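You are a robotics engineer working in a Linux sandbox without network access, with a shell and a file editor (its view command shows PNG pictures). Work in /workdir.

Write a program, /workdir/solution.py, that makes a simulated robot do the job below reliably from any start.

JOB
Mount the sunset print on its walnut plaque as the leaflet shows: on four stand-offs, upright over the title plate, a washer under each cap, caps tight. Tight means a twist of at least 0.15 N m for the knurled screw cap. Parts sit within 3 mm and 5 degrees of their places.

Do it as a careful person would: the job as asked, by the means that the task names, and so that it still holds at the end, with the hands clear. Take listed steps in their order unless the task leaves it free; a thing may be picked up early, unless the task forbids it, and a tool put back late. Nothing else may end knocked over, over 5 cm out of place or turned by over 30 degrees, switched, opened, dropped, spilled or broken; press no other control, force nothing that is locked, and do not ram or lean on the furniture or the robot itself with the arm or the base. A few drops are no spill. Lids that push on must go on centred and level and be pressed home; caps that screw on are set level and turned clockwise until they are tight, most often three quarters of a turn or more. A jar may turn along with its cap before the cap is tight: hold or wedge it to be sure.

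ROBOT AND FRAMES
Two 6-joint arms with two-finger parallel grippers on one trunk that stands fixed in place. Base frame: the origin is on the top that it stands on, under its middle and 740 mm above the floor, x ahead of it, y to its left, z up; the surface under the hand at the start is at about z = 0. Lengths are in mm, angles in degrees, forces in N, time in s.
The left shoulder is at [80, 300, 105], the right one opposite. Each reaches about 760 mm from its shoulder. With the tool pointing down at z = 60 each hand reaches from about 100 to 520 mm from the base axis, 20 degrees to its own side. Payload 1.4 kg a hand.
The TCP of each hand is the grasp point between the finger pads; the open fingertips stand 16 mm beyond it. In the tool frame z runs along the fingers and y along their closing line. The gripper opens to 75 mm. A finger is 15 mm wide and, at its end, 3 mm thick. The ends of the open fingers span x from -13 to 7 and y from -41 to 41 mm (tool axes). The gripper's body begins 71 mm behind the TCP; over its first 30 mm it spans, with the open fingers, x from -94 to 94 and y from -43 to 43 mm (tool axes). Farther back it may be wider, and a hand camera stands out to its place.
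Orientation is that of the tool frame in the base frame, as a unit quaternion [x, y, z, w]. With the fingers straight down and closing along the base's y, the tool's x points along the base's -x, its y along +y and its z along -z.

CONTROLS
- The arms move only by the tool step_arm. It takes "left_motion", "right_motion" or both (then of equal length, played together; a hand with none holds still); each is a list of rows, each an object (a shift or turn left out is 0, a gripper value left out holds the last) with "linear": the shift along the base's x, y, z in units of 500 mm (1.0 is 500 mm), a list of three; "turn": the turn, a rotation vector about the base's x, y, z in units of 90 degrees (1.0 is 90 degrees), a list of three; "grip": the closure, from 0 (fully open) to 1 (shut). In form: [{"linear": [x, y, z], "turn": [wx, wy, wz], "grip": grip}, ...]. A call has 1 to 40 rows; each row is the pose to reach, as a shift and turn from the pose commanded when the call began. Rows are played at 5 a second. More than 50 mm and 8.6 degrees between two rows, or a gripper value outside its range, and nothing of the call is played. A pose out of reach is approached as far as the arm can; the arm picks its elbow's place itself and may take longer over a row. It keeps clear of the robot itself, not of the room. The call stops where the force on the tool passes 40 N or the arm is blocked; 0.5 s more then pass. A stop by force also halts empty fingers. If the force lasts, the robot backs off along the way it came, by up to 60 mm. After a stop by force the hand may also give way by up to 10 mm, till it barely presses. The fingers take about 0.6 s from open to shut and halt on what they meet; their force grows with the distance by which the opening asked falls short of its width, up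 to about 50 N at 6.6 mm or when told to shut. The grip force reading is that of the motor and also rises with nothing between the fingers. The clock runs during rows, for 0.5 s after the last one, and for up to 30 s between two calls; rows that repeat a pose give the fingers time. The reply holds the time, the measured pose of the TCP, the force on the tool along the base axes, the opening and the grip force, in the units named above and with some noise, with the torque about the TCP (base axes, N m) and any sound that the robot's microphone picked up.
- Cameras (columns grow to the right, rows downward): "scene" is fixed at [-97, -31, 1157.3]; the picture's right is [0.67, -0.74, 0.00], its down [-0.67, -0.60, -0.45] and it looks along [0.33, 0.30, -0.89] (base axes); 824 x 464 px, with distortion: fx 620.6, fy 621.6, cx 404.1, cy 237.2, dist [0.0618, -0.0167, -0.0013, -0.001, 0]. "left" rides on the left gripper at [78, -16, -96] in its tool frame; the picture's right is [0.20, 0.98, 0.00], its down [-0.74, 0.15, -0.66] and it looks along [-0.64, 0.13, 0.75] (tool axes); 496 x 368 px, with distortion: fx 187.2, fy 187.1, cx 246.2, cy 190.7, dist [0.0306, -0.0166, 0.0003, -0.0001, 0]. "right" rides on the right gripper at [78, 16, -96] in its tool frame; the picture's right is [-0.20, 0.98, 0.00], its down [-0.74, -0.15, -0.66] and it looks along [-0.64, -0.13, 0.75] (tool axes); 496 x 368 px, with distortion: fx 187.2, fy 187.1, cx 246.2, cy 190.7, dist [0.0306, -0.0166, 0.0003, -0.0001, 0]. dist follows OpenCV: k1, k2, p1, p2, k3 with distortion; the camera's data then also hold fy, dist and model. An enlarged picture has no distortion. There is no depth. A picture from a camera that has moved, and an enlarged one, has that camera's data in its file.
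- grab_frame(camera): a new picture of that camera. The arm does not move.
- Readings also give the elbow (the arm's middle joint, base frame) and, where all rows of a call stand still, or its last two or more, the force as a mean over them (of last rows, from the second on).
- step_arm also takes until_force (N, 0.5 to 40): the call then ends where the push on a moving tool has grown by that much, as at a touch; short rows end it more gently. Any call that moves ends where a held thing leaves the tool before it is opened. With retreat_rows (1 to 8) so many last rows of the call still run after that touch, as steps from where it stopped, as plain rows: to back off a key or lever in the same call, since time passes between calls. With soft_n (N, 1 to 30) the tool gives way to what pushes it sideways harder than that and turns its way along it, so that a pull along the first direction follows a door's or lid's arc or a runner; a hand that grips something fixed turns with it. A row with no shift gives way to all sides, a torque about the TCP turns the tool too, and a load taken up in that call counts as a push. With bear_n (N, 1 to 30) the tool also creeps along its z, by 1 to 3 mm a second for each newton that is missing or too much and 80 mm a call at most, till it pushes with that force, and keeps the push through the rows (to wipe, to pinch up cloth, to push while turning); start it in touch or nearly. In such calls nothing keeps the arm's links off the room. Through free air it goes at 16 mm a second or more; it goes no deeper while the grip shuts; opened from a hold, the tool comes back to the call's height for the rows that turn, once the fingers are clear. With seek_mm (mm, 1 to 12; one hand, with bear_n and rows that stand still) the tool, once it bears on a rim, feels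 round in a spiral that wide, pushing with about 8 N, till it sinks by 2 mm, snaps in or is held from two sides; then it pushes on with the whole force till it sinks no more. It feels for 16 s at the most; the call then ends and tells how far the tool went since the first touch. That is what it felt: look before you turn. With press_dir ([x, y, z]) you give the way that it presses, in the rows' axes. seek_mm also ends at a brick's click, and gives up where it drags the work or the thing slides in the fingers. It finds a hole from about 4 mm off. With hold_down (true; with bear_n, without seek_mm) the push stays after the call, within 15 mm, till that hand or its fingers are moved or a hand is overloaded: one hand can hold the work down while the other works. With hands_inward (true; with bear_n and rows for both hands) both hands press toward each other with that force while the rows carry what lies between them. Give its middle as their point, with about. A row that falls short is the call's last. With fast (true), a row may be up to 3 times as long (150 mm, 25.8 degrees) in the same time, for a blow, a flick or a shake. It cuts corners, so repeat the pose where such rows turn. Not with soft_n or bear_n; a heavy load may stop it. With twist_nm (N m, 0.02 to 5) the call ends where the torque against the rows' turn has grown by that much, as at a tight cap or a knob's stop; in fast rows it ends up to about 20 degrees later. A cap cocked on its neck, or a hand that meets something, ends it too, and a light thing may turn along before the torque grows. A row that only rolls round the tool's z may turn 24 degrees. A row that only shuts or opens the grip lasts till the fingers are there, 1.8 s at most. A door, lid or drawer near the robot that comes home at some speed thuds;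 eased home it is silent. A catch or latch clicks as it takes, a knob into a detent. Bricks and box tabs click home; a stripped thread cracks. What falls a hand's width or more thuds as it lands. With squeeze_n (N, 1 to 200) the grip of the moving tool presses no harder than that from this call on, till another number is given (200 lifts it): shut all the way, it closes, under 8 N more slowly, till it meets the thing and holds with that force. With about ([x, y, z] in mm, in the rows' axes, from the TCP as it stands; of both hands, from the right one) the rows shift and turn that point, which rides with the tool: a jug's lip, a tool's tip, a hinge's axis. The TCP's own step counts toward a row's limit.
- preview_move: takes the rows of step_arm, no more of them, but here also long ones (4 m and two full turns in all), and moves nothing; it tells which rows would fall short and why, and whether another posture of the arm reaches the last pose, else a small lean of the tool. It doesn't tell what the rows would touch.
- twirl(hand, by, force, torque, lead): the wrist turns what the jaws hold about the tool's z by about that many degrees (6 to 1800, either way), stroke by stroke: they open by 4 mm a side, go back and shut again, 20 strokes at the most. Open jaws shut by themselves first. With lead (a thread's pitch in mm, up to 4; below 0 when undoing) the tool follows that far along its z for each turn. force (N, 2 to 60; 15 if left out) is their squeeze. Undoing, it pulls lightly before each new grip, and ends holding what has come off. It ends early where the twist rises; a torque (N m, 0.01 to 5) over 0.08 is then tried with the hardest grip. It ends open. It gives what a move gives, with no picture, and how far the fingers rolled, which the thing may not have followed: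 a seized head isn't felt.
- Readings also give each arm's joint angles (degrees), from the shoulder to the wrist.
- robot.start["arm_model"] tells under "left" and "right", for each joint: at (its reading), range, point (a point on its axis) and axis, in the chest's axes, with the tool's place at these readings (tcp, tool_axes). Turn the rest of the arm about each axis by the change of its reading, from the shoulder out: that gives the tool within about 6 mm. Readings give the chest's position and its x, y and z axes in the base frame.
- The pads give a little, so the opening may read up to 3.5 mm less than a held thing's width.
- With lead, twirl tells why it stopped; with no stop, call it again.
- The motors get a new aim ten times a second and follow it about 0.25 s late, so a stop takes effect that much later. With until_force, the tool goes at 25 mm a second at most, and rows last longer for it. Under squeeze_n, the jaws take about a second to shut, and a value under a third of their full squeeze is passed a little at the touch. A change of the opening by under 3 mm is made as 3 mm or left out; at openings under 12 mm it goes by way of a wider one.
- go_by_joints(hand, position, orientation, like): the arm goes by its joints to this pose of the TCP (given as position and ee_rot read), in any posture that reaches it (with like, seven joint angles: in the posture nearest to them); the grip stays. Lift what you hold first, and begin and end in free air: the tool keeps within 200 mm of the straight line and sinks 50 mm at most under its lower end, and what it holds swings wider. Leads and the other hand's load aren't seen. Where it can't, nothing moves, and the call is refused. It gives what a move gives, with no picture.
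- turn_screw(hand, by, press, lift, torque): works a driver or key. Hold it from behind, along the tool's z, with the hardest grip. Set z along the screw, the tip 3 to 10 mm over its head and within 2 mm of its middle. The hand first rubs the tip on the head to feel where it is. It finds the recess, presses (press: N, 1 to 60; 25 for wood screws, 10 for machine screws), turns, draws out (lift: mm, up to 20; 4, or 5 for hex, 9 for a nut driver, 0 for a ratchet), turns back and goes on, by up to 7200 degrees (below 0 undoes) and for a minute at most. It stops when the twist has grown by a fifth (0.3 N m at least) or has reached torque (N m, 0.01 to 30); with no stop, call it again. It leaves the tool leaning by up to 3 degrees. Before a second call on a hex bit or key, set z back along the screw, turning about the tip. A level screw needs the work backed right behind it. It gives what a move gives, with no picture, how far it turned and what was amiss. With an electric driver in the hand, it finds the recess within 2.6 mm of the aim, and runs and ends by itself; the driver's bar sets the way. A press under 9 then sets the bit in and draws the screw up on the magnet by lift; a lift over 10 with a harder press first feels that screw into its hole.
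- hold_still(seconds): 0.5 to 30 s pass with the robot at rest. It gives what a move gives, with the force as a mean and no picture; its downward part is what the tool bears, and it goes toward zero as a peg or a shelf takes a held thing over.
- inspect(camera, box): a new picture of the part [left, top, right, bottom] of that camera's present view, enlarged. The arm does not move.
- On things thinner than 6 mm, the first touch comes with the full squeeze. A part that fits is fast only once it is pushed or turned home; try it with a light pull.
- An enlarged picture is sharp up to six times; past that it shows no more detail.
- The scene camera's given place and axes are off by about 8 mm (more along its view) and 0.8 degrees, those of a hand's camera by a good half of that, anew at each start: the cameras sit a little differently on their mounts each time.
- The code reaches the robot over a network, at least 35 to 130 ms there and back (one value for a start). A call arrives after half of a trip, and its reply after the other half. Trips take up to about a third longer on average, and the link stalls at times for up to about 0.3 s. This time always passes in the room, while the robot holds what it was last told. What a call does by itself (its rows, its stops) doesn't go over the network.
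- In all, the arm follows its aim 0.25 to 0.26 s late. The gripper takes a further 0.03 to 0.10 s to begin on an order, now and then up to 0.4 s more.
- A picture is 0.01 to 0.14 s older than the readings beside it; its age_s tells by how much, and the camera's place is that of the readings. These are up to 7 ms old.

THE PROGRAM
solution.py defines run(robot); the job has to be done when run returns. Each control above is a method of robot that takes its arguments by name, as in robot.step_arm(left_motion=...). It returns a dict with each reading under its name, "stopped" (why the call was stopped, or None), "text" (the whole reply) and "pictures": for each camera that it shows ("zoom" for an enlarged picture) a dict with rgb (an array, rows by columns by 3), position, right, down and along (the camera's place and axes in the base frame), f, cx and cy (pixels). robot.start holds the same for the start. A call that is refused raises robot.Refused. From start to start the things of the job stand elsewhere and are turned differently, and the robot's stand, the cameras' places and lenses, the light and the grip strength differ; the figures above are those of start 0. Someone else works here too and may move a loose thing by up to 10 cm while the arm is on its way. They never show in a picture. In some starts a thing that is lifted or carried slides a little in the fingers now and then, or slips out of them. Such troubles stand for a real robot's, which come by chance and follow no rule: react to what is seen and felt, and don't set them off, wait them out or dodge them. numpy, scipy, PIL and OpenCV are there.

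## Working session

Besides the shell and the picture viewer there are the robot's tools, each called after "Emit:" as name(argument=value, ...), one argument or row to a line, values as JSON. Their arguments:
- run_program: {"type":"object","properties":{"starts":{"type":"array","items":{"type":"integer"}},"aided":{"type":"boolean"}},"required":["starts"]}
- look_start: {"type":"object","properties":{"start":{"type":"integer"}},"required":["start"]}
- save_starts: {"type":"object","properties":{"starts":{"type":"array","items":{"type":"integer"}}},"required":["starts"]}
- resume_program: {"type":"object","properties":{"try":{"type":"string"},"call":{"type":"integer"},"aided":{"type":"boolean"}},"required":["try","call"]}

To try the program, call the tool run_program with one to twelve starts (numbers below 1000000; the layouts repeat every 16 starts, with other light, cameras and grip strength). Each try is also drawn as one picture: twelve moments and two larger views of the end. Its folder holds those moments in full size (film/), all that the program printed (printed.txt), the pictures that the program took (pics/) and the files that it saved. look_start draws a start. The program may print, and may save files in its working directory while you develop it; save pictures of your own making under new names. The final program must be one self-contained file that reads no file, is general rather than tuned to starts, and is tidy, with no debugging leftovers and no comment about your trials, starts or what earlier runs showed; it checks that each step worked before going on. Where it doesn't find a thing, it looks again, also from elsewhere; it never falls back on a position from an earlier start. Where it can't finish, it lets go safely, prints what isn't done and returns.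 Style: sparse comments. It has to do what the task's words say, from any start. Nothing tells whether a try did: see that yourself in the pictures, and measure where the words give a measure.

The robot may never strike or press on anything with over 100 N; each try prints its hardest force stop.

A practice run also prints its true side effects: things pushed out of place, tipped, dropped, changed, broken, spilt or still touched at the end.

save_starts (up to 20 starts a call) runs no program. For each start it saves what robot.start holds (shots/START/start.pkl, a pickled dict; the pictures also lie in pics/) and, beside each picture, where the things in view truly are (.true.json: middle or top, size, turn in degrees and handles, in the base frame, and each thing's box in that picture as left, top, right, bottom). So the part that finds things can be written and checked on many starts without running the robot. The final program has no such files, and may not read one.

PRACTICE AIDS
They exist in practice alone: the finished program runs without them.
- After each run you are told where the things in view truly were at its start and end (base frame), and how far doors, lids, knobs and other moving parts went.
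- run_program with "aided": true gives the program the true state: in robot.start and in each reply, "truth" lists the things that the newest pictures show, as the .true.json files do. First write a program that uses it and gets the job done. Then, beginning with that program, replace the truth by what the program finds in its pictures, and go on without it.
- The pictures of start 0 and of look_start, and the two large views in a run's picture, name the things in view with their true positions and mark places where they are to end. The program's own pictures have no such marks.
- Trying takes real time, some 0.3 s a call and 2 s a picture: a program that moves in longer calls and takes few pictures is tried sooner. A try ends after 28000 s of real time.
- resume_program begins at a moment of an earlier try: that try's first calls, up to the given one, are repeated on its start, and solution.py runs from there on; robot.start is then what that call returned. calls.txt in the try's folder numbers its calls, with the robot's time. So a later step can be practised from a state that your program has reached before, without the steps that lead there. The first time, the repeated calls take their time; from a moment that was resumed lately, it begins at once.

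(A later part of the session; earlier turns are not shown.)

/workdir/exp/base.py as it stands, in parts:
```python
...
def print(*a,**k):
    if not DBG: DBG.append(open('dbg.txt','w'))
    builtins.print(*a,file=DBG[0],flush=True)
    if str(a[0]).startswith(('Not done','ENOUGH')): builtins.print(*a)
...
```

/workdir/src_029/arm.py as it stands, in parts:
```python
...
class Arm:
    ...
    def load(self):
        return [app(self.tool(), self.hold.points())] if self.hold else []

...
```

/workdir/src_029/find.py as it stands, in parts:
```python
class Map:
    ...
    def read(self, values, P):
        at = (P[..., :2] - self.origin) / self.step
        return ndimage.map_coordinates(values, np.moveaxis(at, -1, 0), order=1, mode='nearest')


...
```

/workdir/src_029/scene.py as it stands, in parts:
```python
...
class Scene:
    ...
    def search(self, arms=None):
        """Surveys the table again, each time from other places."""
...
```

Emit:
run_program(
  starts=[96,97,98,99,100,101,102,103,104,105,106,107],
)

```text
start 96: the program ran to its end; ended at 1222 s after 695 calls; force stops 0; side effects: none; picture: runs/029_start96/film.png
truly, at the start (base frame, mm): walnut plaque middle [299.0, 420.0, 25.0], turned -91.0 degrees; sunset metal print middle [376.0, 707.0, 41.0], turned -85.0 degrees; stand-off barrel middle [337.0, 209.0, 18.0], turned 7.0 degrees; nylon washer middle [266.0, 227.0, 19.0], turned -169.0 degrees; stand-off barrel middle [471.0, 286.0, 10.0], turned 172.0 degrees; nylon washer middle [277.0, 176.0, 19.0], turned -169.0 degrees; stand-off barrel middle [153.0, 254.0, 10.0], turned -2.0 degrees; nylon washer middle [287.0, 125.0, 19.0], turned -169.0 degrees; stand-off barrel middle [400.0, 12.0, 10.0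], turned 48.0 degrees; nylon washer middle [297.0, 74.0, 19.0], turned -169.0 degrees; knurled screw cap middle [444.0, 546.0, 6.0], turned -31.0 degrees; knurled screw cap middle [158.0, 77.0, 6.0], turned -35.0 degrees; knurled screw cap middle [490.0, 138.0, 6.0], turned 176.0 degrees; hardware board middle [338.0, 162.0, 10.0], turned -79.0 degrees; window frame middle [463.0, -160.0, 14.0], turned -92.0 degrees; register board middle [298.0, -430.0, 15.0], turned -90.0 degrees
truly, at the end (base frame, mm): walnut plaque middle [297.0, 419.0, 25.0], turned -91.0 degrees; sunset metal print middle [306.0, 419.0, 40.0], turned -91.0 degrees; stand-off barrel middle [259.0, 506.0, 29.0], turned -98.0 degrees; stand-off barrel middle [256.0, 334.0, 29.0], turned -6.0 degrees; stand-off barrel middle [355.0, 504.0, 29.0], turned -79.0 degrees; nylon washer middle [256.0, 333.0, 42.0], turned -34.0 degrees; stand-off barrel middle [353.0, 332.0, 29.0], turned -111.0 degrees; nylon washer middle [355.0, 503.0, 42.0], turned 128.0 degrees; knurled screw cap middle [259.0, 506.0, 49.0], turned -84.0 degrees; knurled screw cap middle [352.0, 332.0, 49.0], turned -77.0 degrees; knurled screw cap middle [355.0, 504.0, 49.0], turned -123.0 degrees; knurled screw cap middle [256.0, 334.0, 49.0], turned 10.0 degrees; small photo panel middle [283.0, -622.0, 18.0], turned -88.0 degrees; register board middle [298.0, -430.0, 15.0], turned -90.0 degrees; panel rest middle [283.0, -710.0, 9.0], turned -90.0 degrees; small photo panel middle [283.0, -798.0, 18.0], turned -89.0 degrees

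start 97: the program ran to its end; ended at 1380 s after 851 calls; force stops 0; side effects: none; picture: runs/029_start97/film.png
truly, at the start (base frame, mm): walnut plaque middle [270.0, 391.0, 25.0], turned -67.0 degrees; sunset metal print middle [385.0, 696.0, 41.0], turned -103.0 degrees; stand-off barrel middle [182.0, 163.0, 10.0], turned 97.0 degrees; nylon washer middle [265.0, 188.0, 19.0], turned -180.0 degrees; stand-off barrel middle [425.0, 186.0, 10.0], turned -90.0 degrees; nylon washer middle [265.0, 136.0, 19.0], turned -180.0 degrees; stand-off barrel middle [351.0, 99.0, 18.0], turned 166.0 degrees; nylon washer middle [265.0, 84.0, 19.0], turned -180.0 degrees; stand-off barrel middle [536.0, 185.0, 10.0], turned -151.0 degrees; nylon washer middle [265.0, 32.0, 19.0], turned -180.0 degrees; knurled screw cap middle [456.0, 332.0, 6.0], turned 3.0 degrees; knurled screw cap middle [197.0, -2.0, 6.0], turned 130.0 degrees; knurled screw cap middle [441.0, 79.0, 6.0], turned -69.0 degrees; knurled screw cap middle [370.0, 23.0, 14.0], turned -89.0 degrees; window frame middle [463.0, -210.0, 14.0], turned -92.0 degrees; transfer card middle [291.0, -205.0, 14.0], turned -87.0 degrees
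truly, at the end (base frame, mm): walnut plaque middle [268.0, 391.0, 25.0], turned -68.0 degrees; sunset metal print middle [277.0, 394.0, 40.0], turned -67.0 degrees; stand-off barrel middle [289.0, 491.0, 29.0], turned 175.0 degrees; nylon washer middle [199.0, 455.0, 42.0], turned 119.0 degrees; nylon washer middle [288.0, 491.0, 42.0], turned -165.0 degrees; knurled screw cap middle [199.0, 455.0, 49.0], turned -138.0 degrees; knurled screw cap middle [353.0, 332.0, 49.0], turned -174.0 degrees; knurled screw cap middle [265.0, 296.0, 49.0], turned -45.0 degrees; knurled screw cap middle [288.0, 492.0, 49.0], turned -144.0 degrees; register board middle [298.0, -480.0, 15.0], turned -90.0 degrees; small photo panel middle [283.0, -672.0, 18.0], turned -88.0 degrees; small photo panel middle [283.0, -760.0, 18.0], turned -93.0 degrees; panel rest middle [283.0, -760.0, 9.0], turned -90.0 degrees; print rest middle [385.0, 696.0, 20.0], turned -106.0 degrees; small photo panel middle [283.0, -848.0, 18.0], turned -89.0 degrees; transfer card middle [291.0, -205.0, 14.0], turned -87.0 degrees

start 98: the program ran to its end; ended at 1278 s after 721 calls; force stops 0; side effects: none; picture: runs/029_start98/film.png
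truly, at the start (base frame, mm): walnut plaque middle [314.0, 90.0, 25.0], turned -90.0 degrees; sunset metal print middle [243.0, 412.0, 41.0], turned -51.0 degrees; stand-off barrel middle [464.0, -34.0, 10.0], turned -166.0 degrees; nylon washer middle [265.0, -112.0, 19.0], turned -180.0 degrees; stand-off barrel middle [308.0, -306.0, 10.0], turned -16.0 degrees; nylon washer middle [265.0, -164.0, 19.0], turned -180.0 degrees; stand-off barrel middle [447.0, 137.0, 10.0], turned -49.0 degrees; nylon washer middle [265.0, -216.0, 19.0], turned -180.0 degrees; stand-off barrel middle [499.0, -323.0, 10.0], turned 83.0 degrees; nylon washer middle [265.0, -268.0, 19.0], turned -180.0 degrees; knurled screw cap middle [147.0, 39.0, 6.0], turned 38.0 degrees; knurled screw cap middle [537.0, -163.0, 6.0], turned -40.0 degrees; knurled screw cap middle [311.0, -178.0, 14.0], turned 153.0 degrees; knurled screw cap middle [149.0, -120.0, 6.0], turned -164.0 degrees; hardware board middle [323.0, -190.0, 10.0], turned -90.0 degrees; window frame middle [463.0, -510.0, 14.0], turned -92.0 degrees
truly, at the end (base frame, mm): walnut plaque middle [313.0, 91.0, 25.0], turned -91.0 degrees; sunset metal print middle [322.0, 90.0, 40.0], turned -91.0 degrees; stand-off barrel middle [369.0, 4.0, 29.0], turned 5.0 degrees; nylon washer middle [368.0, 4.0, 42.0], turned -89.0 degrees; nylon washer middle [273.0, 5.0, 42.0], turned -46.0 degrees; stand-off barrel middle [272.0, 5.0, 29.0], turned 127.0 degrees; nylon washer middle [274.0, 178.0, 42.0], turned 7.0 degrees; knurled screw cap middle [274.0, 177.0, 49.0], turned 29.0 degrees; knurled screw cap middle [368.0, 4.0, 49.0], turned -32.0 degrees; knurled screw cap middle [272.0, 5.0, 49.0], turned -88.0 degrees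; knurled screw cap middle [370.0, 176.0, 49.0], turned 97.0 degrees; print rest middle [243.0, 412.0, 20.0], turned -54.0 degrees; transfer card middle [291.0, -505.0, 14.0], turned -87.0 degrees; register board middle [298.0, -780.0, 15.0], turned -90.0 degrees; window frame middle [463.0, -510.0, 14.0], turned -92.0 degrees

start 99: the program ran to its end; ended at 1392 s after 819 calls; force stops 0; side effects: none; picture: runs/029_start99/film.png
truly, at the start (base frame, mm): walnut plaque middle [188.0, 568.0, 25.0], turned -7.0 degrees; sunset metal print middle [212.0, 795.0, 41.0], turned -89.0 degrees; stand-off barrel middle [318.0, 310.0, 18.0], turned -57.0 degrees; nylon washer middle [253.0, 400.0, 19.0], turned -179.0 degrees; stand-off barrel middle [352.0, 587.0, 10.0], turned -111.0 degrees; nylon washer middle [254.0, 348.0, 19.0], turned -179.0 degrees; stand-off barrel middle [409.0, 171.0, 10.0], turned -129.0 degrees; nylon washer middle [255.0, 296.0, 19.0], turned -179.0 degrees; stand-off barrel middle [150.0, 414.0, 10.0], turned -82.0 degrees; nylon washer middle [255.0, 244.0, 19.0], turned -179.0 degrees; knurled screw cap middle [407.0, 221.0, 10.0], turned 76.0 degrees; knurled screw cap middle [325.0, 228.0, 14.0], turned -118.0 degrees; knurled screw cap middle [297.0, 171.0, 6.0], turned -65.0 degrees; knurled screw cap middle [167.0, 267.0, 6.0], turned -64.0 degrees; hardware board middle [312.0, 323.0, 10.0], turned -89.0 degrees; leaflet middle [587.0, -330.0, 133.0], turned -90.0 degrees
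truly, at the end (base frame, mm): walnut plaque middle [188.0, 567.0, 25.0], turned -7.0 degrees; sunset metal print middle [189.0, 575.0, 40.0], turned -7.0 degrees; stand-off barrel middle [269.0, 519.0, 29.0], turned 69.0 degrees; nylon washer middle [269.0, 518.0, 42.0], turned -95.0 degrees; stand-off barrel middle [280.0, 614.0, 29.0], turned 9.0 degrees; nylon washer middle [109.0, 633.0, 42.0], turned 59.0 degrees; nylon washer middle [280.0, 614.0, 42.0], turned -20.0 degrees; knurled screw cap middle [269.0, 518.0, 49.0], turned -171.0 degrees; knurled screw cap middle [98.0, 538.0, 49.0], turned -160.0 degrees; knurled screw cap middle [109.0, 633.0, 49.0], turned -143.0 degrees; knurled screw cap middle [280.0, 614.0, 49.0], turned 34.0 degrees; small photo panel middle [233.0, -522.0, 18.0], turned -88.0 degrees; small photo panel middle [233.0, -610.0, 18.0], turned -93.0 degrees; panel rest middle [233.0, -610.0, 9.0], turned -90.0 degrees; small photo panel middle [233.0, -698.0, 18.0], turned -89.0 degrees; register board middle [248.0, -330.0, 15.0], turned -90.0 degrees

start 100: the program ran to its end; ended at 1194 s after 728 calls; force stops 0; side effects: none; picture: runs/029_start100/film.png
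truly, at the start (base frame, mm): walnut plaque middle [222.0, 14.0, 25.0], turned -100.0 degrees; sunset metal print middle [252.0, 292.0, 41.0], turned -63.0 degrees; stand-off barrel middle [454.0, -143.0, 10.0], turned -46.0 degrees; nylon washer middle [265.0, -212.0, 19.0], turned -180.0 degrees; nylon washer middle [265.0, -264.0, 19.0], turned -180.0 degrees; stand-off barrel middle [448.0, -327.0, 10.0], turned -127.0 degrees; nylon washer middle [265.0, -316.0, 19.0], turned -180.0 degrees; stand-off barrel middle [122.0, -417.0, 10.0], turned -115.0 degrees; nylon washer middle [265.0, -368.0, 19.0], turned -180.0 degrees; knurled screw cap middle [424.0, -80.0, 6.0], turned -139.0 degrees; knurled screw cap middle [340.0, -403.0, 10.0], turned -135.0 degrees; knurled screw cap middle [486.0, -102.0, 6.0], turned 89.0 degrees; knurled screw cap middle [544.0, -375.0, 6.0], turned -48.0 degrees; hardware board middle [323.0, -290.0, 10.0], turned -90.0 degrees; print rest middle [252.0, 292.0, 20.0], turned -66.0 degrees; leaflet middle [621.0, -24.0, 133.0], turned -87.0 degrees
truly, at the end (base frame, mm): walnut plaque middle [220.0, 13.0, 25.0], turned -100.0 degrees; sunset metal print middle [229.0, 12.0, 40.0], turned -100.0 degrees; stand-off barrel middle [167.0, -65.0, 29.0], turned -158.0 degrees; stand-off barrel middle [197.0, 105.0, 29.0], turned 134.0 degrees; nylon washer middle [196.0, 105.0, 42.0], turned 141.0 degrees; nylon washer middle [291.0, 88.0, 42.0], turned -1.0 degrees; knurled screw cap middle [291.0, 87.0, 49.0], turned -57.0 degrees; knurled screw cap middle [166.0, -65.0, 49.0], turned -50.0 degrees; knurled screw cap middle [197.0, 104.0, 49.0], turned 176.0 degrees; print rest middle [252.0, 292.0, 20.0], turned -66.0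 degrees; transfer card middle [291.0, -605.0, 14.0], turned -87.0 degrees; hardware board middle [323.0, -290.0, 10.0], turned -90.0 degrees; register board middle [298.0, -880.0, 15.0], turned -90.0 degrees; window frame middle [463.0, -610.0, 14.0], turned -92.0 degrees

start 101: the program ran to its end; ended at 1217 s after 776 calls; force stops 0; side effects: none; picture: runs/029_start101/film.png
truly, at the start (base frame, mm): walnut plaque middle [314.0, 430.0, 25.0], turned 10.0 degrees; sunset metal print middle [383.0, 711.0, 41.0], turned -59.0 degrees; stand-off barrel middle [163.0, 257.0, 10.0], turned -54.0 degrees; nylon washer middle [261.0, 235.0, 19.0], turned 178.0 degrees; stand-off barrel middle [460.0, 224.0, 10.0], turned -119.0 degrees; nylon washer middle [259.0, 183.0, 19.0], turned 178.0 degrees; stand-off barrel middle [338.0, 230.0, 18.0], turned -88.0 degrees; nylon washer middle [257.0, 131.0, 19.0], turned 178.0 degrees; stand-off barrel middle [383.0, 9.0, 10.0], turned -125.0 degrees; nylon washer middle [256.0, 79.0, 19.0], turned 178.0 degrees; knurled screw cap middle [459.0, 139.0, 6.0], turned -180.0 degrees; knurled screw cap middle [179.0, 178.0, 6.0], turned 98.0 degrees; knurled screw cap middle [152.0, 51.0, 6.0], turned -61.0 degrees; knurled screw cap middle [325.0, 6.0, 6.0], turned 14.0 degrees; window frame middle [463.0, -210.0, 14.0], turned -92.0 degrees; transfer card middle [291.0, -205.0, 14.0], turned -87.0 degrees
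truly, at the end (base frame, mm): walnut plaque middle [313.0, 429.0, 25.0], turned 10.0 degrees; sunset metal print middle [312.0, 437.0, 40.0], turned 9.0 degrees; stand-off barrel middle [405.0, 406.0, 29.0], turned 21.0 degrees; nylon washer middle [219.0, 471.0, 42.0], turned -92.0 degrees; nylon washer middle [235.0, 376.0, 42.0], turned -51.0 degrees; nylon washer middle [405.0, 405.0, 42.0], turned -158.0 degrees; stand-off barrel middle [389.0, 500.0, 29.0], turned 145.0 degrees; nylon washer middle [389.0, 500.0, 42.0], turned -116.0 degrees; knurled screw cap middle [219.0, 471.0, 49.0], turned 68.0 degrees; knurled screw cap middle [235.0, 376.0, 49.0], turned 113.0 degrees; knurled screw cap middle [389.0, 500.0, 49.0], turned -158.0 degrees; knurled screw cap middle [405.0, 405.0, 49.0], turned 80.0 degrees; register board middle [298.0, -480.0, 15.0], turned -90.0 degrees; small photo panel middle [283.0, -760.0, 18.0], turned -93.0 degrees; panel rest middle [283.0, -760.0, 9.0], turned -90.0 degrees; print rest middle [383.0, 711.0, 20.0], turned -62.0 degrees

start 102: the program ran to its end; ended at 1341 s after 871 calls; force stops 0; side effects: none; picture: runs/029_start102/film.png
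truly, at the start (base frame, mm): walnut plaque middle [312.0, 536.0, 25.0], turned -106.0 degrees; sunset metal print middle [325.0, 828.0, 41.0], turned -48.0 degrees; stand-off barrel middle [88.0, 535.0, 10.0], turned -92.0 degrees; nylon washer middle [215.0, 338.0, 19.0], turned -180.0 degrees; stand-off barrel middle [399.0, 116.0, 10.0], turned -66.0 degrees; nylon washer middle [215.0, 286.0, 19.0], turned -180.0 degrees; stand-off barrel middle [261.0, 355.0, 18.0], turned -119.0 degrees; nylon washer middle [215.0, 234.0, 19.0], turned -180.0 degrees; stand-off barrel middle [319.0, 265.0, 18.0], turned -156.0 degrees; nylon washer middle [215.0, 182.0, 19.0], turned -180.0 degrees; knurled screw cap middle [144.0, 316.0, 6.0], turned -111.0 degrees; knurled screw cap middle [270.0, 125.0, 6.0], turned -154.0 degrees; knurled screw cap middle [467.0, 218.0, 6.0], turned 7.0 degrees; knurled screw cap middle [323.0, 327.0, 14.0], turned 36.0 degrees; hardware board middle [273.0, 260.0, 10.0], turned -90.0 degrees; leaflet middle [587.0, -330.0, 133.0], turned -90.0 degrees
truly, at the end (base frame, mm): walnut plaque middle [310.0, 534.0, 25.0], turned -107.0 degrees; sunset metal print middle [318.0, 533.0, 40.0], turned -107.0 degrees; stand-off barrel middle [340.0, 436.0, 29.0], turned -49.0 degrees; nylon washer middle [340.0, 436.0, 42.0], turned 152.0 degrees; stand-off barrel middle [390.0, 601.0, 29.0], turned -175.0 degrees; nylon washer middle [248.0, 463.0, 42.0], turned -29.0 degrees; nylon washer middle [297.0, 629.0, 42.0], turned 116.0 degrees; stand-off barrel middle [248.0, 463.0, 29.0], turned -110.0 degrees; nylon washer middle [389.0, 601.0, 42.0], turned 31.0 degrees; knurled screw cap middle [389.0, 601.0, 49.0], turned -22.0 degrees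; knurled screw cap middle [248.0, 463.0, 49.0], turned -110.0 degrees; knurled screw cap middle [340.0, 436.0, 49.0], turned -162.0 degrees; knurled screw cap middle [297.0, 628.0, 49.0], turned -102.0 degrees; small photo panel middle [233.0, -522.0, 18.0], turned -88.0 degrees; small photo panel middle [233.0, -610.0, 18.0], turned -93.0 degrees; panel rest middle [233.0, -610.0, 9.0], turned -90.0 degrees

start 103: the program ran to its end; ended at 1585 s after 907 calls; force stops 0; side effects: none; picture: runs/029_start103/film.png
truly, at the start (base frame, mm): walnut plaque middle [288.0, 215.0, 25.0], turned -170.0 degrees; sunset metal print middle [309.0, 486.0, 41.0], turned -58.0 degrees; stand-off barrel middle [314.0, -146.0, 18.0], turned 0.0 degrees; nylon washer middle [166.0, -50.0, 19.0], turned -155.0 degrees; stand-off barrel middle [463.0, 17.0, 10.0], turned 77.0 degrees; nylon washer middle [188.0, -97.0, 19.0], turned -155.0 degrees; stand-off barrel middle [107.0, 154.0, 10.0], turned 12.0 degrees; nylon washer middle [210.0, -144.0, 19.0], turned -155.0 degrees; stand-off barrel middle [358.0, -264.0, 10.0], turned 136.0 degrees; nylon washer middle [231.0, -192.0, 19.0], turned -155.0 degrees; knurled screw cap middle [412.0, -5.0, 6.0], turned -74.0 degrees; knurled screw cap middle [357.0, -176.0, 10.0], turned 136.0 degrees; knurled screw cap middle [213.0, -261.0, 6.0], turned 32.0 degrees; knurled screw cap middle [508.0, -99.0, 6.0], turned 92.0 degrees; window frame middle [463.0, -410.0, 14.0], turned -92.0 degrees; transfer card middle [291.0, -405.0, 14.0], turned -87.0 degrees
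truly, at the end (base frame, mm): walnut plaque middle [286.0, 216.0, 25.0], turned -170.0 degrees; sunset metal print middle [287.0, 206.0, 40.0], turned -170.0 degrees; nylon washer middle [364.0, 269.0, 42.0], turned 119.0 degrees; nylon washer middle [195.0, 240.0, 42.0], turned 62.0 degrees; knurled screw cap middle [211.0, 145.0, 49.0], turned -102.0 degrees; knurled screw cap middle [364.0, 269.0, 49.0], turned 121.0 degrees; knurled screw cap middle [195.0, 240.0, 49.0], turned -12.0 degrees; knurled screw cap middle [381.0, 175.0, 49.0], turned 46.0 degrees; print rest middle [309.0, 486.0, 20.0], turned -61.0 degrees; transfer card middle [291.0, -405.0, 14.0], turned -87.0 degrees; register board middle [298.0, -680.0, 15.0], turned -90.0 degrees; small photo panel middle [283.0, -872.0, 18.0], turned -88.0 degrees; window frame middle [463.0, -410.0, 14.0], turned -92.0 degrees

start 104: the program ran to its end; ended at 1175 s after 663 calls; force stops 0; side effects: none; picture: runs/029_start104/film.png
truly, at the start (base frame, mm): walnut plaque middle [282.0, 424.0, 25.0], turned -93.0 degrees; sunset metal print middle [286.0, 710.0, 41.0], turned -102.0 degrees; stand-off barrel middle [495.0, 168.0, 10.0], turned -119.0 degrees; nylon washer middle [265.0, 188.0, 19.0], turned -180.0 degrees; stand-off barrel middle [448.0, 316.0, 10.0], turned -61.0 degrees; nylon washer middle [265.0, 136.0, 19.0], turned -180.0 degrees; stand-off barrel middle [263.0, 265.0, 10.0], turned -138.0 degrees; nylon washer middle [265.0, 84.0, 19.0], turned -180.0 degrees; stand-off barrel middle [440.0, 29.0, 10.0], turned 76.0 degrees; nylon washer middle [265.0, 32.0, 19.0], turned -180.0 degrees; knurled screw cap middle [426.0, -41.0, 6.0], turned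 144.0 degrees; knurled screw cap middle [453.0, 465.0, 6.0], turned -9.0 degrees; knurled screw cap middle [513.0, 104.0, 6.0], turned -41.0 degrees; knurled screw cap middle [121.0, 26.0, 6.0], turned -57.0 degrees; window frame middle [463.0, -210.0, 14.0], turned -92.0 degrees; transfer card middle [291.0, -205.0, 14.0], turned -87.0 degrees
truly, at the end (base frame, mm): walnut plaque middle [281.0, 422.0, 25.0], turned -92.0 degrees; sunset metal print middle [290.0, 421.0, 40.0], turned -93.0 degrees; stand-off barrel middle [341.0, 505.0, 29.0], turned -75.0 degrees; nylon washer middle [335.0, 334.0, 42.0], turned -164.0 degrees; stand-off barrel middle [238.0, 337.0, 29.0], turned 125.0 degrees; nylon washer middle [238.0, 338.0, 42.0], turned -141.0 degrees; stand-off barrel middle [334.0, 334.0, 29.0], turned -148.0 degrees; nylon washer middle [341.0, 505.0, 42.0], turned 145.0 degrees; knurled screw cap middle [245.0, 509.0, 49.0], turned 55.0 degrees; knurled screw cap middle [239.0, 338.0, 49.0], turned 156.0 degrees; knurled screw cap middle [335.0, 334.0, 49.0], turned -43.0 degrees; knurled screw cap middle [341.0, 506.0, 49.0], turned -42.0 degrees; register board middle [298.0, -480.0, 15.0], turned -90.0 degrees; small photo panel middle [283.0, -672.0, 18.0], turned -88.0 degrees; print rest middle [286.0, 711.0, 20.0], turned -105.0 degrees; small photo panel middle [283.0, -760.0, 18.0], turned -93.0 degrees

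start 105: the program ran to its end; ended at 1358 s after 758 calls; force stops 0; side effects: none; picture: runs/029_start105/film.png
truly, at the start (base frame, mm): walnut plaque middle [271.0, 398.0, 25.0], turned 110.0 degrees; sunset metal print middle [281.0, 694.0, 41.0], turned -81.0 degrees; stand-off barrel middle [516.0, 125.0, 10.0], turned -94.0 degrees; nylon washer middle [265.0, 188.0, 19.0], turned 180.0 degrees; stand-off barrel middle [132.0, 94.0, 10.0], turned 178.0 degrees; nylon washer middle [265.0, 136.0, 19.0], turned 180.0 degrees; stand-off barrel middle [459.0, 312.0, 10.0], turned -41.0 degrees; nylon washer middle [265.0, 84.0, 19.0], turned 180.0 degrees; stand-off barrel middle [202.0, 209.0, 10.0], turned -14.0 degrees; nylon washer middle [265.0, 32.0, 19.0], turned 180.0 degrees; knurled screw cap middle [469.0, 219.0, 6.0], turned 57.0 degrees; knurled screw cap middle [460.0, 102.0, 6.0], turned -69.0 degrees; knurled screw cap middle [160.0, -16.0, 6.0], turned -146.0 degrees; knurled screw cap middle [317.0, -2.0, 11.0], turned 95.0 degrees; window frame middle [463.0, -210.0, 14.0], turned -92.0 degrees; transfer card middle [291.0, -205.0, 14.0], turned -87.0 degrees
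truly, at the end (base frame, mm): walnut plaque middle [268.0, 395.0, 25.0], turned 110.0 degrees; sunset metal print middle [261.0, 392.0, 40.0], turned 110.0 degrees; nylon washer middle [185.0, 456.0, 42.0], turned 85.0 degrees; stand-off barrel middle [246.0, 295.0, 29.0], turned 86.0 degrees; nylon washer middle [276.0, 489.0, 42.0], turned 95.0 degrees; knurled screw cap middle [275.0, 489.0, 49.0], turned -69.0 degrees; knurled screw cap middle [245.0, 295.0, 49.0], turned 57.0 degrees; knurled screw cap middle [185.0, 456.0, 49.0], turned 156.0 degrees; knurled screw cap middle [335.0, 328.0, 49.0], turned -88.0 degrees; register board middle [298.0, -480.0, 15.0], turned -90.0 degrees; small photo panel middle [283.0, -672.0, 18.0], turned -88.0 degrees; print rest middle [281.0, 694.0, 20.0], turned -84.0 degrees; small photo panel middle [283.0, -760.0, 18.0], turned -93.0 degrees; panel rest middle [283.0, -760.0, 9.0], turned -90.0 degrees; small photo panel middle [283.0, -848.0, 18.0], turned -89.0 degrees; transfer card middle [291.0, -205.0, 14.0], turned -87.0 degrees

start 106: the program ran to its end; ended at 1509 s after 959 calls; force stops 0; side effects: none; picture: runs/029_start106/film.png
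truly, at the start (base frame, mm): walnut plaque middle [316.0, 379.0, 25.0], turned -89.0 degrees; sunset metal print middle [418.0, 680.0, 41.0], turned -68.0 degrees; stand-off barrel middle [136.0, 249.0, 10.0], turned -135.0 degrees; nylon washer middle [328.0, 185.0, 19.0], turned 163.0 degrees; nylon washer middle [313.0, 135.0, 19.0], turned 163.0 degrees; stand-off barrel middle [396.0, 156.0, 18.0], turned 47.0 degrees; nylon washer middle [298.0, 86.0, 19.0], turned 163.0 degrees; stand-off barrel middle [450.0, 20.0, 10.0], turned -114.0 degrees; nylon washer middle [283.0, 36.0, 19.0], turned 163.0 degrees; knurled screw cap middle [496.0, 321.0, 6.0], turned -138.0 degrees; knurled screw cap middle [120.0, 111.0, 6.0], turned 72.0 degrees; knurled screw cap middle [208.0, 93.0, 6.0], turned -108.0 degrees; knurled screw cap middle [459.0, 256.0, 6.0], turned 59.0 degrees; window frame middle [463.0, -210.0, 14.0], turned -92.0 degrees; transfer card middle [291.0, -205.0, 14.0], turned -87.0 degrees; hardware board middle [361.0, 94.0, 10.0], turned -107.0 degrees
truly, at the end (base frame, mm): walnut plaque middle [314.0, 378.0, 25.0], turned -90.0 degrees; sunset metal print middle [323.0, 378.0, 40.0], turned -89.0 degrees; stand-off barrel middle [371.0, 293.0, 29.0], turned -115.0 degrees; nylon washer middle [275.0, 292.0, 42.0], turned -15.0 degrees; nylon washer middle [371.0, 293.0, 42.0], turned -170.0 degrees; stand-off barrel middle [370.0, 465.0, 29.0], turned 80.0 degrees; nylon washer middle [370.0, 464.0, 42.0], turned 137.0 degrees; knurled screw cap middle [370.0, 465.0, 49.0], turned 72.0 degrees; knurled screw cap middle [371.0, 293.0, 49.0], turned 152.0 degrees; knurled screw cap middle [275.0, 292.0, 49.0], turned -173.0 degrees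; register board middle [298.0, -480.0, 15.0], turned -90.0 degrees; small photo panel middle [283.0, -672.0, 18.0], turned -88.0 degrees; small photo panel middle [283.0, -760.0, 18.0], turned -93.0 degrees; panel rest middle [283.0, -760.0, 9.0], turned -90.0 degrees; print rest middle [418.0, 680.0, 20.0], turned -71.0 degrees; small photo panel middle [283.0, -848.0, 18.0], turned -89.0 degrees

start 107: the program ran to its end; ended at 1235 s after 727 calls; force stops 0; side effects: none; picture: runs/029_start107/film.png
truly, at the start (base frame, mm): walnut plaque middle [285.0, 409.0, 25.0], turned 88.0 degrees; sunset metal print middle [353.0, 668.0, 41.0], turned -109.0 degrees; stand-off barrel middle [413.0, 516.0, 10.0], turned -30.0 degrees; nylon washer middle [256.0, 203.0, 19.0], turned -178.0 degrees; stand-off barrel middle [366.0, 119.0, 18.0], turned -99.0 degrees; nylon washer middle [257.0, 151.0, 19.0], turned -178.0 degrees; stand-off barrel middle [543.0, 75.0, 10.0], turned -11.0 degrees; nylon washer middle [259.0, 99.0, 19.0], turned -178.0 degrees; stand-off barrel middle [494.0, 45.0, 10.0], turned -138.0 degrees; nylon washer middle [261.0, 47.0, 19.0], turned -178.0 degrees; knurled screw cap middle [329.0, 24.0, 14.0], turned -52.0 degrees; knurled screw cap middle [448.0, 42.0, 6.0], turned 63.0 degrees; knurled screw cap middle [407.0, 194.0, 10.0], turned 106.0 degrees; knurled screw cap middle [122.0, 217.0, 6.0], turned 140.0 degrees; window frame middle [463.0, -210.0, 14.0], turned -92.0 degrees; transfer card middle [291.0, -205.0, 14.0], turned -87.0 degrees
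truly, at the end (base frame, mm): walnut plaque middle [283.0, 407.0, 25.0], turned 88.0 degrees; sunset metal print middle [274.0, 407.0, 40.0], turned 87.0 degrees; nylon washer middle [319.0, 320.0, 42.0], turned -114.0 degrees; stand-off barrel middle [319.0, 320.0, 29.0], turned 24.0 degrees; nylon washer middle [223.0, 324.0, 42.0], turned -149.0 degrees; stand-off barrel middle [325.0, 492.0, 29.0], turned -79.0 degrees; nylon washer middle [326.0, 492.0, 42.0], turned -171.0 degrees; knurled screw cap middle [325.0, 492.0, 49.0], turned -118.0 degrees; knurled screw cap middle [223.0, 324.0, 49.0], turned -94.0 degrees; knurled screw cap middle [229.0, 495.0, 49.0], turned 97.0 degrees; knurled screw cap middle [319.0, 320.0, 49.0], turned -120.0 degrees; register board middle [298.0, -480.0, 15.0], turned -90.0 degrees; small photo panel middle [283.0, -672.0, 18.0], turned -88.0 degrees; small photo panel middle [283.0, -760.0, 18.0], turned -93.0 degrees; print rest middle [352.0, 665.0, 20.0], turned -111.0 degrees; panel rest middle [283.0, -760.0, 9.0], turned -90.0 degrees
```

```bash
cd /workdir && for d in runs/029_start*; do echo "== $d $(grep END $d/dbg.txt)"; grep -hE "SETBACK|ENOUGH|Not done|^  ~|^  ! " $d/dbg.txt | grep -v "torque grew" | cut -c1-170; done; for d in runs/029_start*; do cat $d/printed.txt; done
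```

```text
== runs/029_start100 END 728 44.2 min cpu 56
== runs/029_start101 END 776 44.5 min cpu 59
SETBACK the washer has turned in the fingers ['step', 'seat']
== runs/029_start102 END 871 44.5 min cpu 62
  ! 488 step_arm None ["left hand out of reach, approached as far as the arm can: row 1 (row 1: the arm can't take that pose from this posture; short by 0.0 mm and 3.0 de
== runs/029_start103 END 907 51.0 min cpu 87
SETBACK the washer has turned in the fingers ['step', 'seat']
SETBACK the cap is not on its stud ['step', 'step', 'check', 'missing']
SETBACK the cap has turned in the fingers ['step', 'step', 'seat']
== runs/029_start104 END 663 42.1 min cpu 54
== runs/029_start105 END 758 46.6 min cpu 68
SETBACK the fingers missed the cap ['step', 'step', 'pick']
SETBACK the cap cannot be made out where it was ['step', 'step', 'pick', 'examine']
== runs/029_start106 END 959 48.7 min cpu 95
SETBACK the barrel cannot be made out where it was ['step', 'pick', 'examine']
SETBACK the barrel has turned in the fingers ['step', 'seat']
SETBACK the barrel does not go on the stud ['step', 'seat']
SETBACK the barrel does not go on the stud ['step', 'seat']
  ! 343 step_arm stopped in row 6 (left hand): the held thing left the tool; the commanded pose is now the measured one []
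SETBACK stopped in row 6 (left hand): the held thing left the tool; the commanded pose is now the measured one ['step', 'pick', 'rise', 'follow', 'play']
== runs/029_start107 END 727 42.9 min cpu 67
SETBACK the barrel cannot be made out where it was ['step', 'pick', 'examine']
== runs/029_start96 END 695 42.5 min cpu 58
== runs/029_start97 END 851 46.0 min cpu 73
== runs/029_start98 END 721 42.9 min cpu 58
SETBACK the cap cannot be made out where it was ['step', 'step', 'pick', 'examine']
== runs/029_start99 END 819 47.2 min cpu 69
SETBACK a part cannot be grasped ['step', 'pick']
SETBACK the plaque is not where it was ['step', 'check', 'sight']
```

```bash
cd /workdir && cat > t29.py <<'EOF'
import sys,glob,re,pickle,collections
for d in sorted(sum((glob.glob(f'runs/{r}_start*') for r in sys.argv[1:]),[]),key=lambda d:int(d.split('start')[1])):
    L=open(d+'/dbg.txt').read().split('\n');out=[];tw=0;tot=0;pend=False
    for l in L:
        if l.startswith('  stroke'):
            m=re.search(r'turned (-?\d+) of (-?\d+)',l);tot=int(m[1])+int(m[2]);tw=0
        if l.startswith('   twist'): tw=max(tw,float(l.split()[-1]));pend=True
        if l.startswith('  check') and pend: out.append(f"{tot}deg {tw:.2f}Nm z{l.split()[4]}");pend=False
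    G=pickle.load(open(d+'/log.pkl','rb'));c=collections.Counter()
    fm=0
    for e in G:
        o=e['out']
        if not o: continue
        for line in o.get('text','').split('\n'):
            if re.search('leant|sound|heard|thud|crack|click',line): c[line[:90]]+=1
        for s in('left','right'):
            if s+'_wrist_force' in o: fm=max(fm,sum(x*x for x in o[s+'_wrist_force'])**.5)
    print(d[5:],out,f'Fmax {fm:.0f}',dict(c))
EOF
python3 t29.py 029
```

```text
029_start96 ['1450deg 0.39Nm z49.6', '1440deg 0.39Nm z48.9', '1450deg 0.45Nm z48.9', '1443deg 0.28Nm z49.3', '1453deg 0.37Nm z49.6'] Fmax 12 {}
029_start97 ['1437deg 0.30Nm z49.7', '1443deg 0.46Nm z49.5', '1445deg 0.40Nm z49.6', '1453deg 0.37Nm z48.9', '1448deg 0.40Nm z49.6'] Fmax 22 {}
029_start98 ['1452deg 0.37Nm z48.7', '1452deg 0.38Nm z49.3', '1443deg 0.40Nm z50.2', '1453deg 0.50Nm z49.1'] Fmax 9 {}
029_start99 ['1437deg 0.36Nm z49.0', '1438deg 0.41Nm z49.6', '1445deg 0.37Nm z50.5', '1445deg 0.41Nm z50.7'] Fmax 13 {}
029_start100 ['1453deg 0.38Nm z49.6', '1449deg 0.39Nm z47.6', '1439deg 0.40Nm z48.6', '1448deg 0.39Nm z49.1'] Fmax 8 {}
029_start101 ['1449deg 0.38Nm z49.8', '1442deg 0.40Nm z48.8', '1450deg 0.38Nm z49.0', '1442deg 0.35Nm z49.3'] Fmax 14 {}
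029_start102 ['1442deg 0.39Nm z48.2', '1408deg 0.10Nm z49.1', '1442deg 0.44Nm z48.9', '1411deg 0.00Nm z49.7', '1447deg 0.42Nm z49.2', '1447deg 0.39Nm z48.6'] Fmax 9 {}
029_start103 ['1439deg 0.37Nm z49.5', '1447deg 0.38Nm z49.7', '1444deg 0.39Nm z50.1', '1445deg 0.39Nm z49.4'] Fmax 9 {}
029_start104 ['1443deg 0.40Nm z49.4', '1446deg 0.41Nm z48.9', '1444deg 0.38Nm z49.2', '1412deg 0.00Nm z49.6', '1427deg 0.39Nm z49.5'] Fmax 10 {}
029_start105 ['1440deg 0.41Nm z48.7', '1436deg 0.38Nm z49.1', '1411deg 0.09Nm z49.7', '1442deg 0.38Nm z50.1', '1447deg 0.45Nm z49.6'] Fmax 11 {}
029_start106 ['1450deg 0.45Nm z49.5', '1596deg 0.32Nm z49.6', '1604deg 0.42Nm z49.6', '1447deg 0.34Nm z49.1', '1447deg 0.38Nm z48.6'] Fmax 15 {}
029_start107 ['1433deg 0.44Nm z49.2', '1438deg 0.38Nm z49.6', '1445deg 0.38Nm z48.1', '1441deg 0.29Nm z49.8', '1446deg 0.44Nm z49.7'] Fmax 9 {}
```

```bash
cd /workdir && sed -n '1,/== Mounting/p' runs/029_start106/dbg.txt | grep -vE "^    plaque" | cut -c1-170 | head -190
```

```text
== Survey call 0 cpu 1 real 0.0
  overhead 20.0 [316.37 380.37 -89.61] (np.float64(0.98), 323)
  overhead 8.0 [360.74  92.44  72.8 ] (np.float64(1.0), 162)
  overhead 41.0 [421.8  681.71 -68.68] (np.float64(0.76), 65)
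  parts [('b', 135, 248, 1.4), ('b', 150, 406, 1.5), ('c', 210, 92, 2.0), ('c', 495, 322, 1.5), ('w', 329, 185, 1.8), ('c', 119, 109, 1.0), ('b', 396, 156, 1.3), ('c', 45
== Hardware call 28 cpu 8 real 1.0
pick barrel left [149.78 406.12   9.5 ] 0.3 of 3
  seen barrel 0.87 [3.31 3.89 0.06] [0.   0.01 1.  ]
  seen barrel 0.91 [-0.22 -0.11  0.07] [0.01 0.01 1.  ]
  shut 19.8 [-0.14 -0.12 -0.16  0.03 -0.15  0.2 ] [ 0.3 -0.7  5.2]
seat 1 75 0.7
    held 0.85 0.85 [-0.32  0.78 11.53] 0.2
    miss [-3.02  0.99 22.28]
    held 0.97 0.97 [-0.13  0.78 11.42] 0.1
    miss [-0.05 -1.4   4.67]
    held 0.96 0.96 [-0.13  0.74 11.39] 0.1
    miss [0.12 0.3  3.25]
    held 0.96 0.96 [-0.19  0.76 11.41] 0.4
    miss [ 1.09  0.76 -5.67]
  dip 5.6 [ 0.65 -0.51  5.67] [-0.07  0.62  0.46 -0.25  0.57  0.61] [ 0.5 -0.2  0.6]
  check 0.89 98 z 29.3 [ 0.29 -0.12 -0.2  -0.02 -0.34 -0.09]
pick barrel left [395.77 155.99  17.5 ] 0.4 of 2
  seen barrel -0.00 [-2.34 14.35 -0.61] [ 0.01 -0.01  1.  ]
SETBACK the barrel cannot be made out where it was ['step', 'pick', 'examine']
pick barrel left [385.95  91.47  17.5 ] 0.5 of 2
  seen barrel 0.91 [-0.19 -0.44  0.41] [-0.  0.  1.]
  shut 18.5 [-0.39  0.16  0.05  0.02  0.02 -0.06] [-2.   0.9  2.8]
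seat 0 330 0.1
    held 0.89 0.89 [-0.57  0.8  11.1 ] 0.2
    miss [-1.15 -3.03 19.42]
    held 0.94 0.94 [-0.41  0.77 10.86] 0.0
    miss [-0.51  0.09  5.82]
    held 0.95 0.95 [-0.43  0.77 10.81] -0.2
    miss [ 0.47  0.21 -5.37]
  dip 5.5 [0.61 0.39 5.37] [-0.36  1.01  0.4  -0.23 -0.45  0.27] [-0.2 -0.3  0.7]
  check 0.87 96 z 29.0 [ 0.49  0.59 -0.54 -0.29 -0.03 -0.16]
pick barrel left [135.1  247.68   9.5 ] 2.7 of 1
  seen barrel 1.00 [0.71 3.79 0.3 ] [-0.01 -0.06  1.  ]
  shut 18.5 [ 1.12  0.32  0.25  0.18 -0.07  0.17] [1.7 1.9 3.5]
seat 2 90 -23.5
    held 0.78 0.95 [-1.03  0.73 11.5 ] -33.5
    miss [-0.99 15.79 21.75]
SETBACK the barrel has turned in the fingers ['step', 'seat']
seat 3 300 -33.5
    held 0.85 0.85 [-1.2   0.87 11.87] -33.6
    miss [  7.03 -12.97  17.75]
    held 0.83 0.83 [-1.37  0.9  11.97] -33.7
    miss [-0.06 -0.8   2.47]
    held 0.81 0.92 [-1.79  0.98 12.15] -35.3
    miss [ 0.33 -0.5   3.5 ]
    held 1.00 1.00 [-1.6   0.92 11.9 ] -35.3
    miss [ 0.25 -0.46 -1.55]
  dip 2.2 [0.02 0.5  1.55] [ 0.27  1.6   0.13 -0.35 -0.81  0.65] [-3.8 -0.7  2.6]
    held 0.98 0.98 [-1.61  0.95 11.99] -35.2
    miss [ 0.2  -0.36 -1.7 ]
  dip 1.9 [0.1  0.39 1.7 ] [ 0.26  2.39  0.15 -0.35 -0.82  0.64] [-3.  -1.9  5.8]
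    held 0.96 0.96 [-1.56  0.93 11.92] -35.2
    miss [0.3  0.79 3.79]
    held 0.92 0.92 [-1.57  0.92 11.92] -35.2
    miss [0.32 0.17 3.37]
    held 0.98 0.98 [-1.46  0.9  11.83] -35.2
    miss [ 0.21  0.13 -1.16]
  dip 1.5 [-0.01 -0.11  1.16] [-0.24  1.95 -0.75  0.58 -1.12 -0.46] [-2.9 -0.7  2.2]
    held 1.00 1.00 [-1.46  0.92 11.88] -35.1
    miss [ 0.21  0.11 -1.28]
  dip 1.3 [ 0.01 -0.09  1.28] [-0.01  2.21 -0.63  0.22 -1.71 -0.47] [-4.1  0.5  3.2]
    held 0.98 0.98 [-1.48  0.91 11.87] -35.1
    miss [1.69 0.36 3.23]
    held 0.96 0.96 [-1.4   0.91 11.78] -35.1
    miss [ 1.58  0.31 -1.24]
  dip 1.3 [-1.37 -0.28  1.24] [ 0.46  2.18  0.12 -0.17 -1.01  0.74] [-0.8 -1.   4.6]
    held 0.98 0.98 [-1.43  0.9  11.84] -35.1
    miss [ 1.63  0.46 -1.47]
  dip 1.5 [-1.37 -0.43  1.47] [ 0.44  2.65  0.13 -0.19 -1.03  0.55] [-1.4 -2.1  5.4]
    held 0.96 0.96 [-1.44  0.9  11.81] -35.2
    miss [-0.73 -0.82  4.26]
    held 1.00 1.00 [-1.32  0.9  11.7 ] -35.2
    miss [-0.86 -0.54 -1.15]
  dip 1.3 [1.06 0.56 1.15] [ 0.43  1.86 -0.69  0.31 -0.78  0.55] [-3.4 -2.5  2.4]
    held 0.98 0.98 [-1.24  0.89 11.58] -35.1
    miss [-0.87 -0.46 -1.14]
  dip 1.4 [1.06 0.49 1.14] [ 0.45  2.61 -0.52  0.11 -0.8   0.55] [-2.8 -2.3  4.6]
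    held 0.90 0.90 [-1.27  0.87 11.61] -35.2
    miss [ 0.89 -1.23  3.47]
    held 0.92 0.92 [-1.26  0.88 11.62] -35.2
    miss [ 0.79 -1.06 -1.65]
  dip 1.7 [-0.51  1.09  1.65] [ 0.26  2.04  0.34 -0.43 -1.03 -0.46] [-2.3 -1.9  4.2]
    held 0.96 0.96 [-1.23  0.88 11.57] -35.1
    miss [ 0.76 -0.98 -1.57]
  dip 1.8 [-0.49  1.01  1.57] [ 0.35  2.61  0.3  -0.44 -1.32 -0.46] [-2.3 -1.7  5.9]
    held 0.98 0.98 [-1.19  0.85 11.53] -35.1
    miss [-0.26  1.56  3.99]
    held 0.98 0.98 [-1.14  0.86 11.52] -35.2
    miss [-0.22  1.86 -0.73]
  dip 0.7 [ 0.35 -1.85  0.73] [ 0.44  1.78 -0.53  0.08  0.83  0.65] [-3.6 -1.5  2.3]
    held 1.00 1.00 [-1.05  0.85 11.4 ] -35.2
    miss [-0.25  2.1  -0.63]
  dip 0.8 [ 0.36 -2.08  0.63] [ 0.59  2.66 -0.52 -0.08  0.42  0.64] [-2.9 -2.8  5.3]
SETBACK the barrel does not go on the stud ['step', 'seat']
seat 3 120 -35.2
    held 1.00 1.00 [-1.    0.75 11.23] -35.1
    miss [-9.34 15.22 21.09]
    held 1.00 1.00 [-1.07  0.72 11.38] -35.1
    miss [-0.02  0.03  3.27]
    held 1.00 1.00 [-1.02  0.71 11.35] -35.0
    miss [-0.   -0.13 -0.59]
  dip 1.0 [0.07 0.21 0.59] [-0.46  1.97  0.36 -0.28  0.9  -0.65] [-1.6  0.8  5.1]
    held 1.00 1.00 [-1.02  0.74 11.36] -35.0
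    miss [ 0.07 -0.38 -0.6 ]
  dip 0.8 [-0.    0.46  0.6 ] [-0.56  2.48  0.36 -0.38  1.2  -0.65] [-3.2  0.3  6.7]
    held 1.00 1.00 [-1.    0.71 11.29] -35.0
    miss [0.47 0.15 3.03]
    held 1.00 1.00 [-0.96  0.72 11.22] -35.1
    miss [ 0.55  0.17 -0.4 ]
  dip 0.6 [-0.5  -0.12  0.4 ] [-0.37  1.93 -0.41 -0.58  1.    0.41] [-2.8 -2.7  3.1]
    held 1.00 1.00 [-0.95  0.73 11.21] -35.1
    miss [ 0.62  0.08 -0.35]
  dip 0.5 [-0.58 -0.03  0.35] [-0.39  2.41 -0.21 -0.86  1.09  0.41] [-4.1 -1.7  4.9]
    held 0.98 0.98 [-0.92  0.71 11.2 ] -35.0
    miss [-1.12 -0.75  3.91]
    held 0.98 0.98 [-0.95  0.74 11.26] -35.1
    miss [-1.33 -0.92 -0.38]
  dip 0.4 [1.37 0.98 0.38] [-0.28  1.94  0.52 -0.33  0.87 -0.62] [-0.9  0.   4.1]
    held 0.98 0.98 [-0.87  0.74 11.13] -35.1
    miss [-1.21 -1.   -0.37]
  dip 0.7 [1.26 1.05 0.37] [-0.33  2.48  0.47 -0.31  1.   -0.61] [-3.1 -0.3  5.4]
    held 1.00 1.00 [-0.89  0.73 11.16] -35.1
    miss [0.87 0.28 3.91]
    held 1.00 1.00 [-0.79  0.69 11.08] -35.0
    miss [ 0.92  0.02 -0.34]
  dip 0.5 [-0.88  0.03  0.34] [-0.39  2.06  0.38 -0.48  1.09 -0.91] [-2.  -0.4  5.2]
    held 1.00 1.00 [-0.78  0.69 11.1 ] -35.0
    miss [ 1.07 -0.04 -0.42]
  dip 0.6 [-1.03  0.09  0.42] [-0.64  2.16  0.49 -0.79  1.78 -0.92] [-3.1 -0.1  5.9]
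    held 0.96 0.96 [-0.76  0.72 11.  ] -35.1
    miss [-0.74  1.4   3.81]
    held 0.94 0.94 [-0.78  0.7  11.09] -35.0
    miss [-0.86  1.27 -0.61]
  dip 0.5 [ 0.93 -1.19  0.61] [-0.47  1.73  0.46 -0.36  0.74 -0.63] [-1.9  0.4  4.1]
    held 0.94 0.94 [-0.77  0.7  11.09] -35.0
    miss [-0.87  1.35 -0.8 ]
  dip 0.8 [ 0.96 -1.24  0.8 ] [-0.48  2.32  0.44 -0.35  0.73 -0.63] [-3.5 -1.1  5.1]
    held 0.98 0.98 [-0.78  0.74 11.03] -35.1
    miss [ 0.29 -1.12  4.15]
    held 1.00 1.00 [-0.67  0.71 10.95] -35.0
    miss [ 0.29 -1.37 -0.04]
  dip 0.3 [-0.28  1.38  0.04] [-0.41  1.88  0.31  0.42  0.93 -0.56] [-1.6  0.4  4. ]
    held 1.00 1.00 [-0.66  0.7  10.94] -35.0
    miss [ 0.42 -1.58 -0.11]
  dip 0.3 [-0.41  1.59  0.11] [-0.42  2.49  0.3   0.4   1.03 -0.56] [-3.7  0.5  4.7]
SETBACK the barrel does not go on the stud ['step', 'seat']
set down [314.  572.   10.5] 0.0
pick barrel left [313.55 572.55   9.5 ] 1.4 of 1
  seen barrel 0.95 [ 5.44 -1.49 -0.09] [0. 0. 1.]
  shut 19.1 [-0.48 -0.19  1.17  0.05  0.03 -0.01] [-1.6  0.4  4.9]
seat 2 45 -0.1
    held 0.87 0.87 [-1.16  0.53 12.7 ] 0.5
    miss [-0.53  2.77 21.06]
    held 0.97 0.97 [-1.11  0.54 12.62] 0.4
    miss [-0.08  0.15  3.38]
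    held 1.00 1.00 [-1.1   0.54 12.62] 0.4
    miss [-0.06  0.26 -4.23]
  dip 4.3 [ 0.88 -0.21  4.23] [-0.47  1.12  0.35 -0.34  0.53 -0.93] [0.  0.3 0.6]
    held 0.94 0.94 [-1.08  0.53 12.61] 0.4
    miss [ 0.72  0.35 -7.45]
  dip 7.5 [ 0.81 -0.25  7.45] [-0.46  0.93  0.36 -0.22  0.44 -0.52] [-0.4 -1.2  0.8]
  check 0.85 93 z 29.2 [-0.55  0.05 -0.34  0.06  0.16 -0.08]
pick barrel left [458.16 256.08   6.  ] 1.9 of 6
  seen cap 0.82 [ 2.1  -0.72  1.  ] [0.   0.03 1.  ]
pick barrel left [495.02 321.71   6.  ] 2.0 of 5
  seen cap 0.85 [ 3.3  -1.14  1.13] [ 0.03 -0.07  1.  ]
pick barrel left [209.56  92.19   6.  ] 2.2 of 4
  seen cap 0.85 [-2.46  1.5   0.94] [-0.04 -0.01  1.  ]
pick barrel left [118.25 111.25   6.  ] 1.9 of 3
  seen cap 0.88 [0.95 0.3  0.44] [-0.04  0.    1.  ]
pick barrel left [451.6   18.06   6.  ] 2.9 of 2
  seen barrel 0.78 [-2.07  1.53  5.01] [-0.91  0.42 -0.01]
  seen barrel 0.84 [ 0.14 -0.2  -0.6 ] [-0.91  0.42 -0.01]
  shut 18.8 [-0.73 -0.41 -0.9   0.06 -0.    0.02] [-0.4  0.7  3.4]
set down [218.   188.    12.97] -15.572748674588432
pick barrel left [218.02 187.38   9.5 ] 2.0 of 1
  seen barrel 0.85 [ 1.72 -6.69  0.29] [ 0. -0.  1.]
  seen barrel 0.87 [-0.05 -0.46 -0.08] [-0.  0.  1.]
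  seen barrel 0.85 [-0.09 -0.11 -0.02] [0. 0. 1.]
  shut 18.8 [ 0.05  0.54  0.2  -0.04 -0.06  0.06] [1.4 0.4 4.6]
  ! 343 step_arm stopped in row 6 (left hand): the held thing left the tool; the commanded pose is now the measured one []
SETBACK stopped in row 6 (left hand): the held thing left the tool; the commanded pose is now the measured one ['step', 'pick', 'rise', 'follow', 'play']
search 1
pick barrel left [220.97 176.94   9.5 ] 3.8 of 1
  seen barrel 0.89 [ 0.31 -0.48  0.66] [0.01 0.   1.  ]
```

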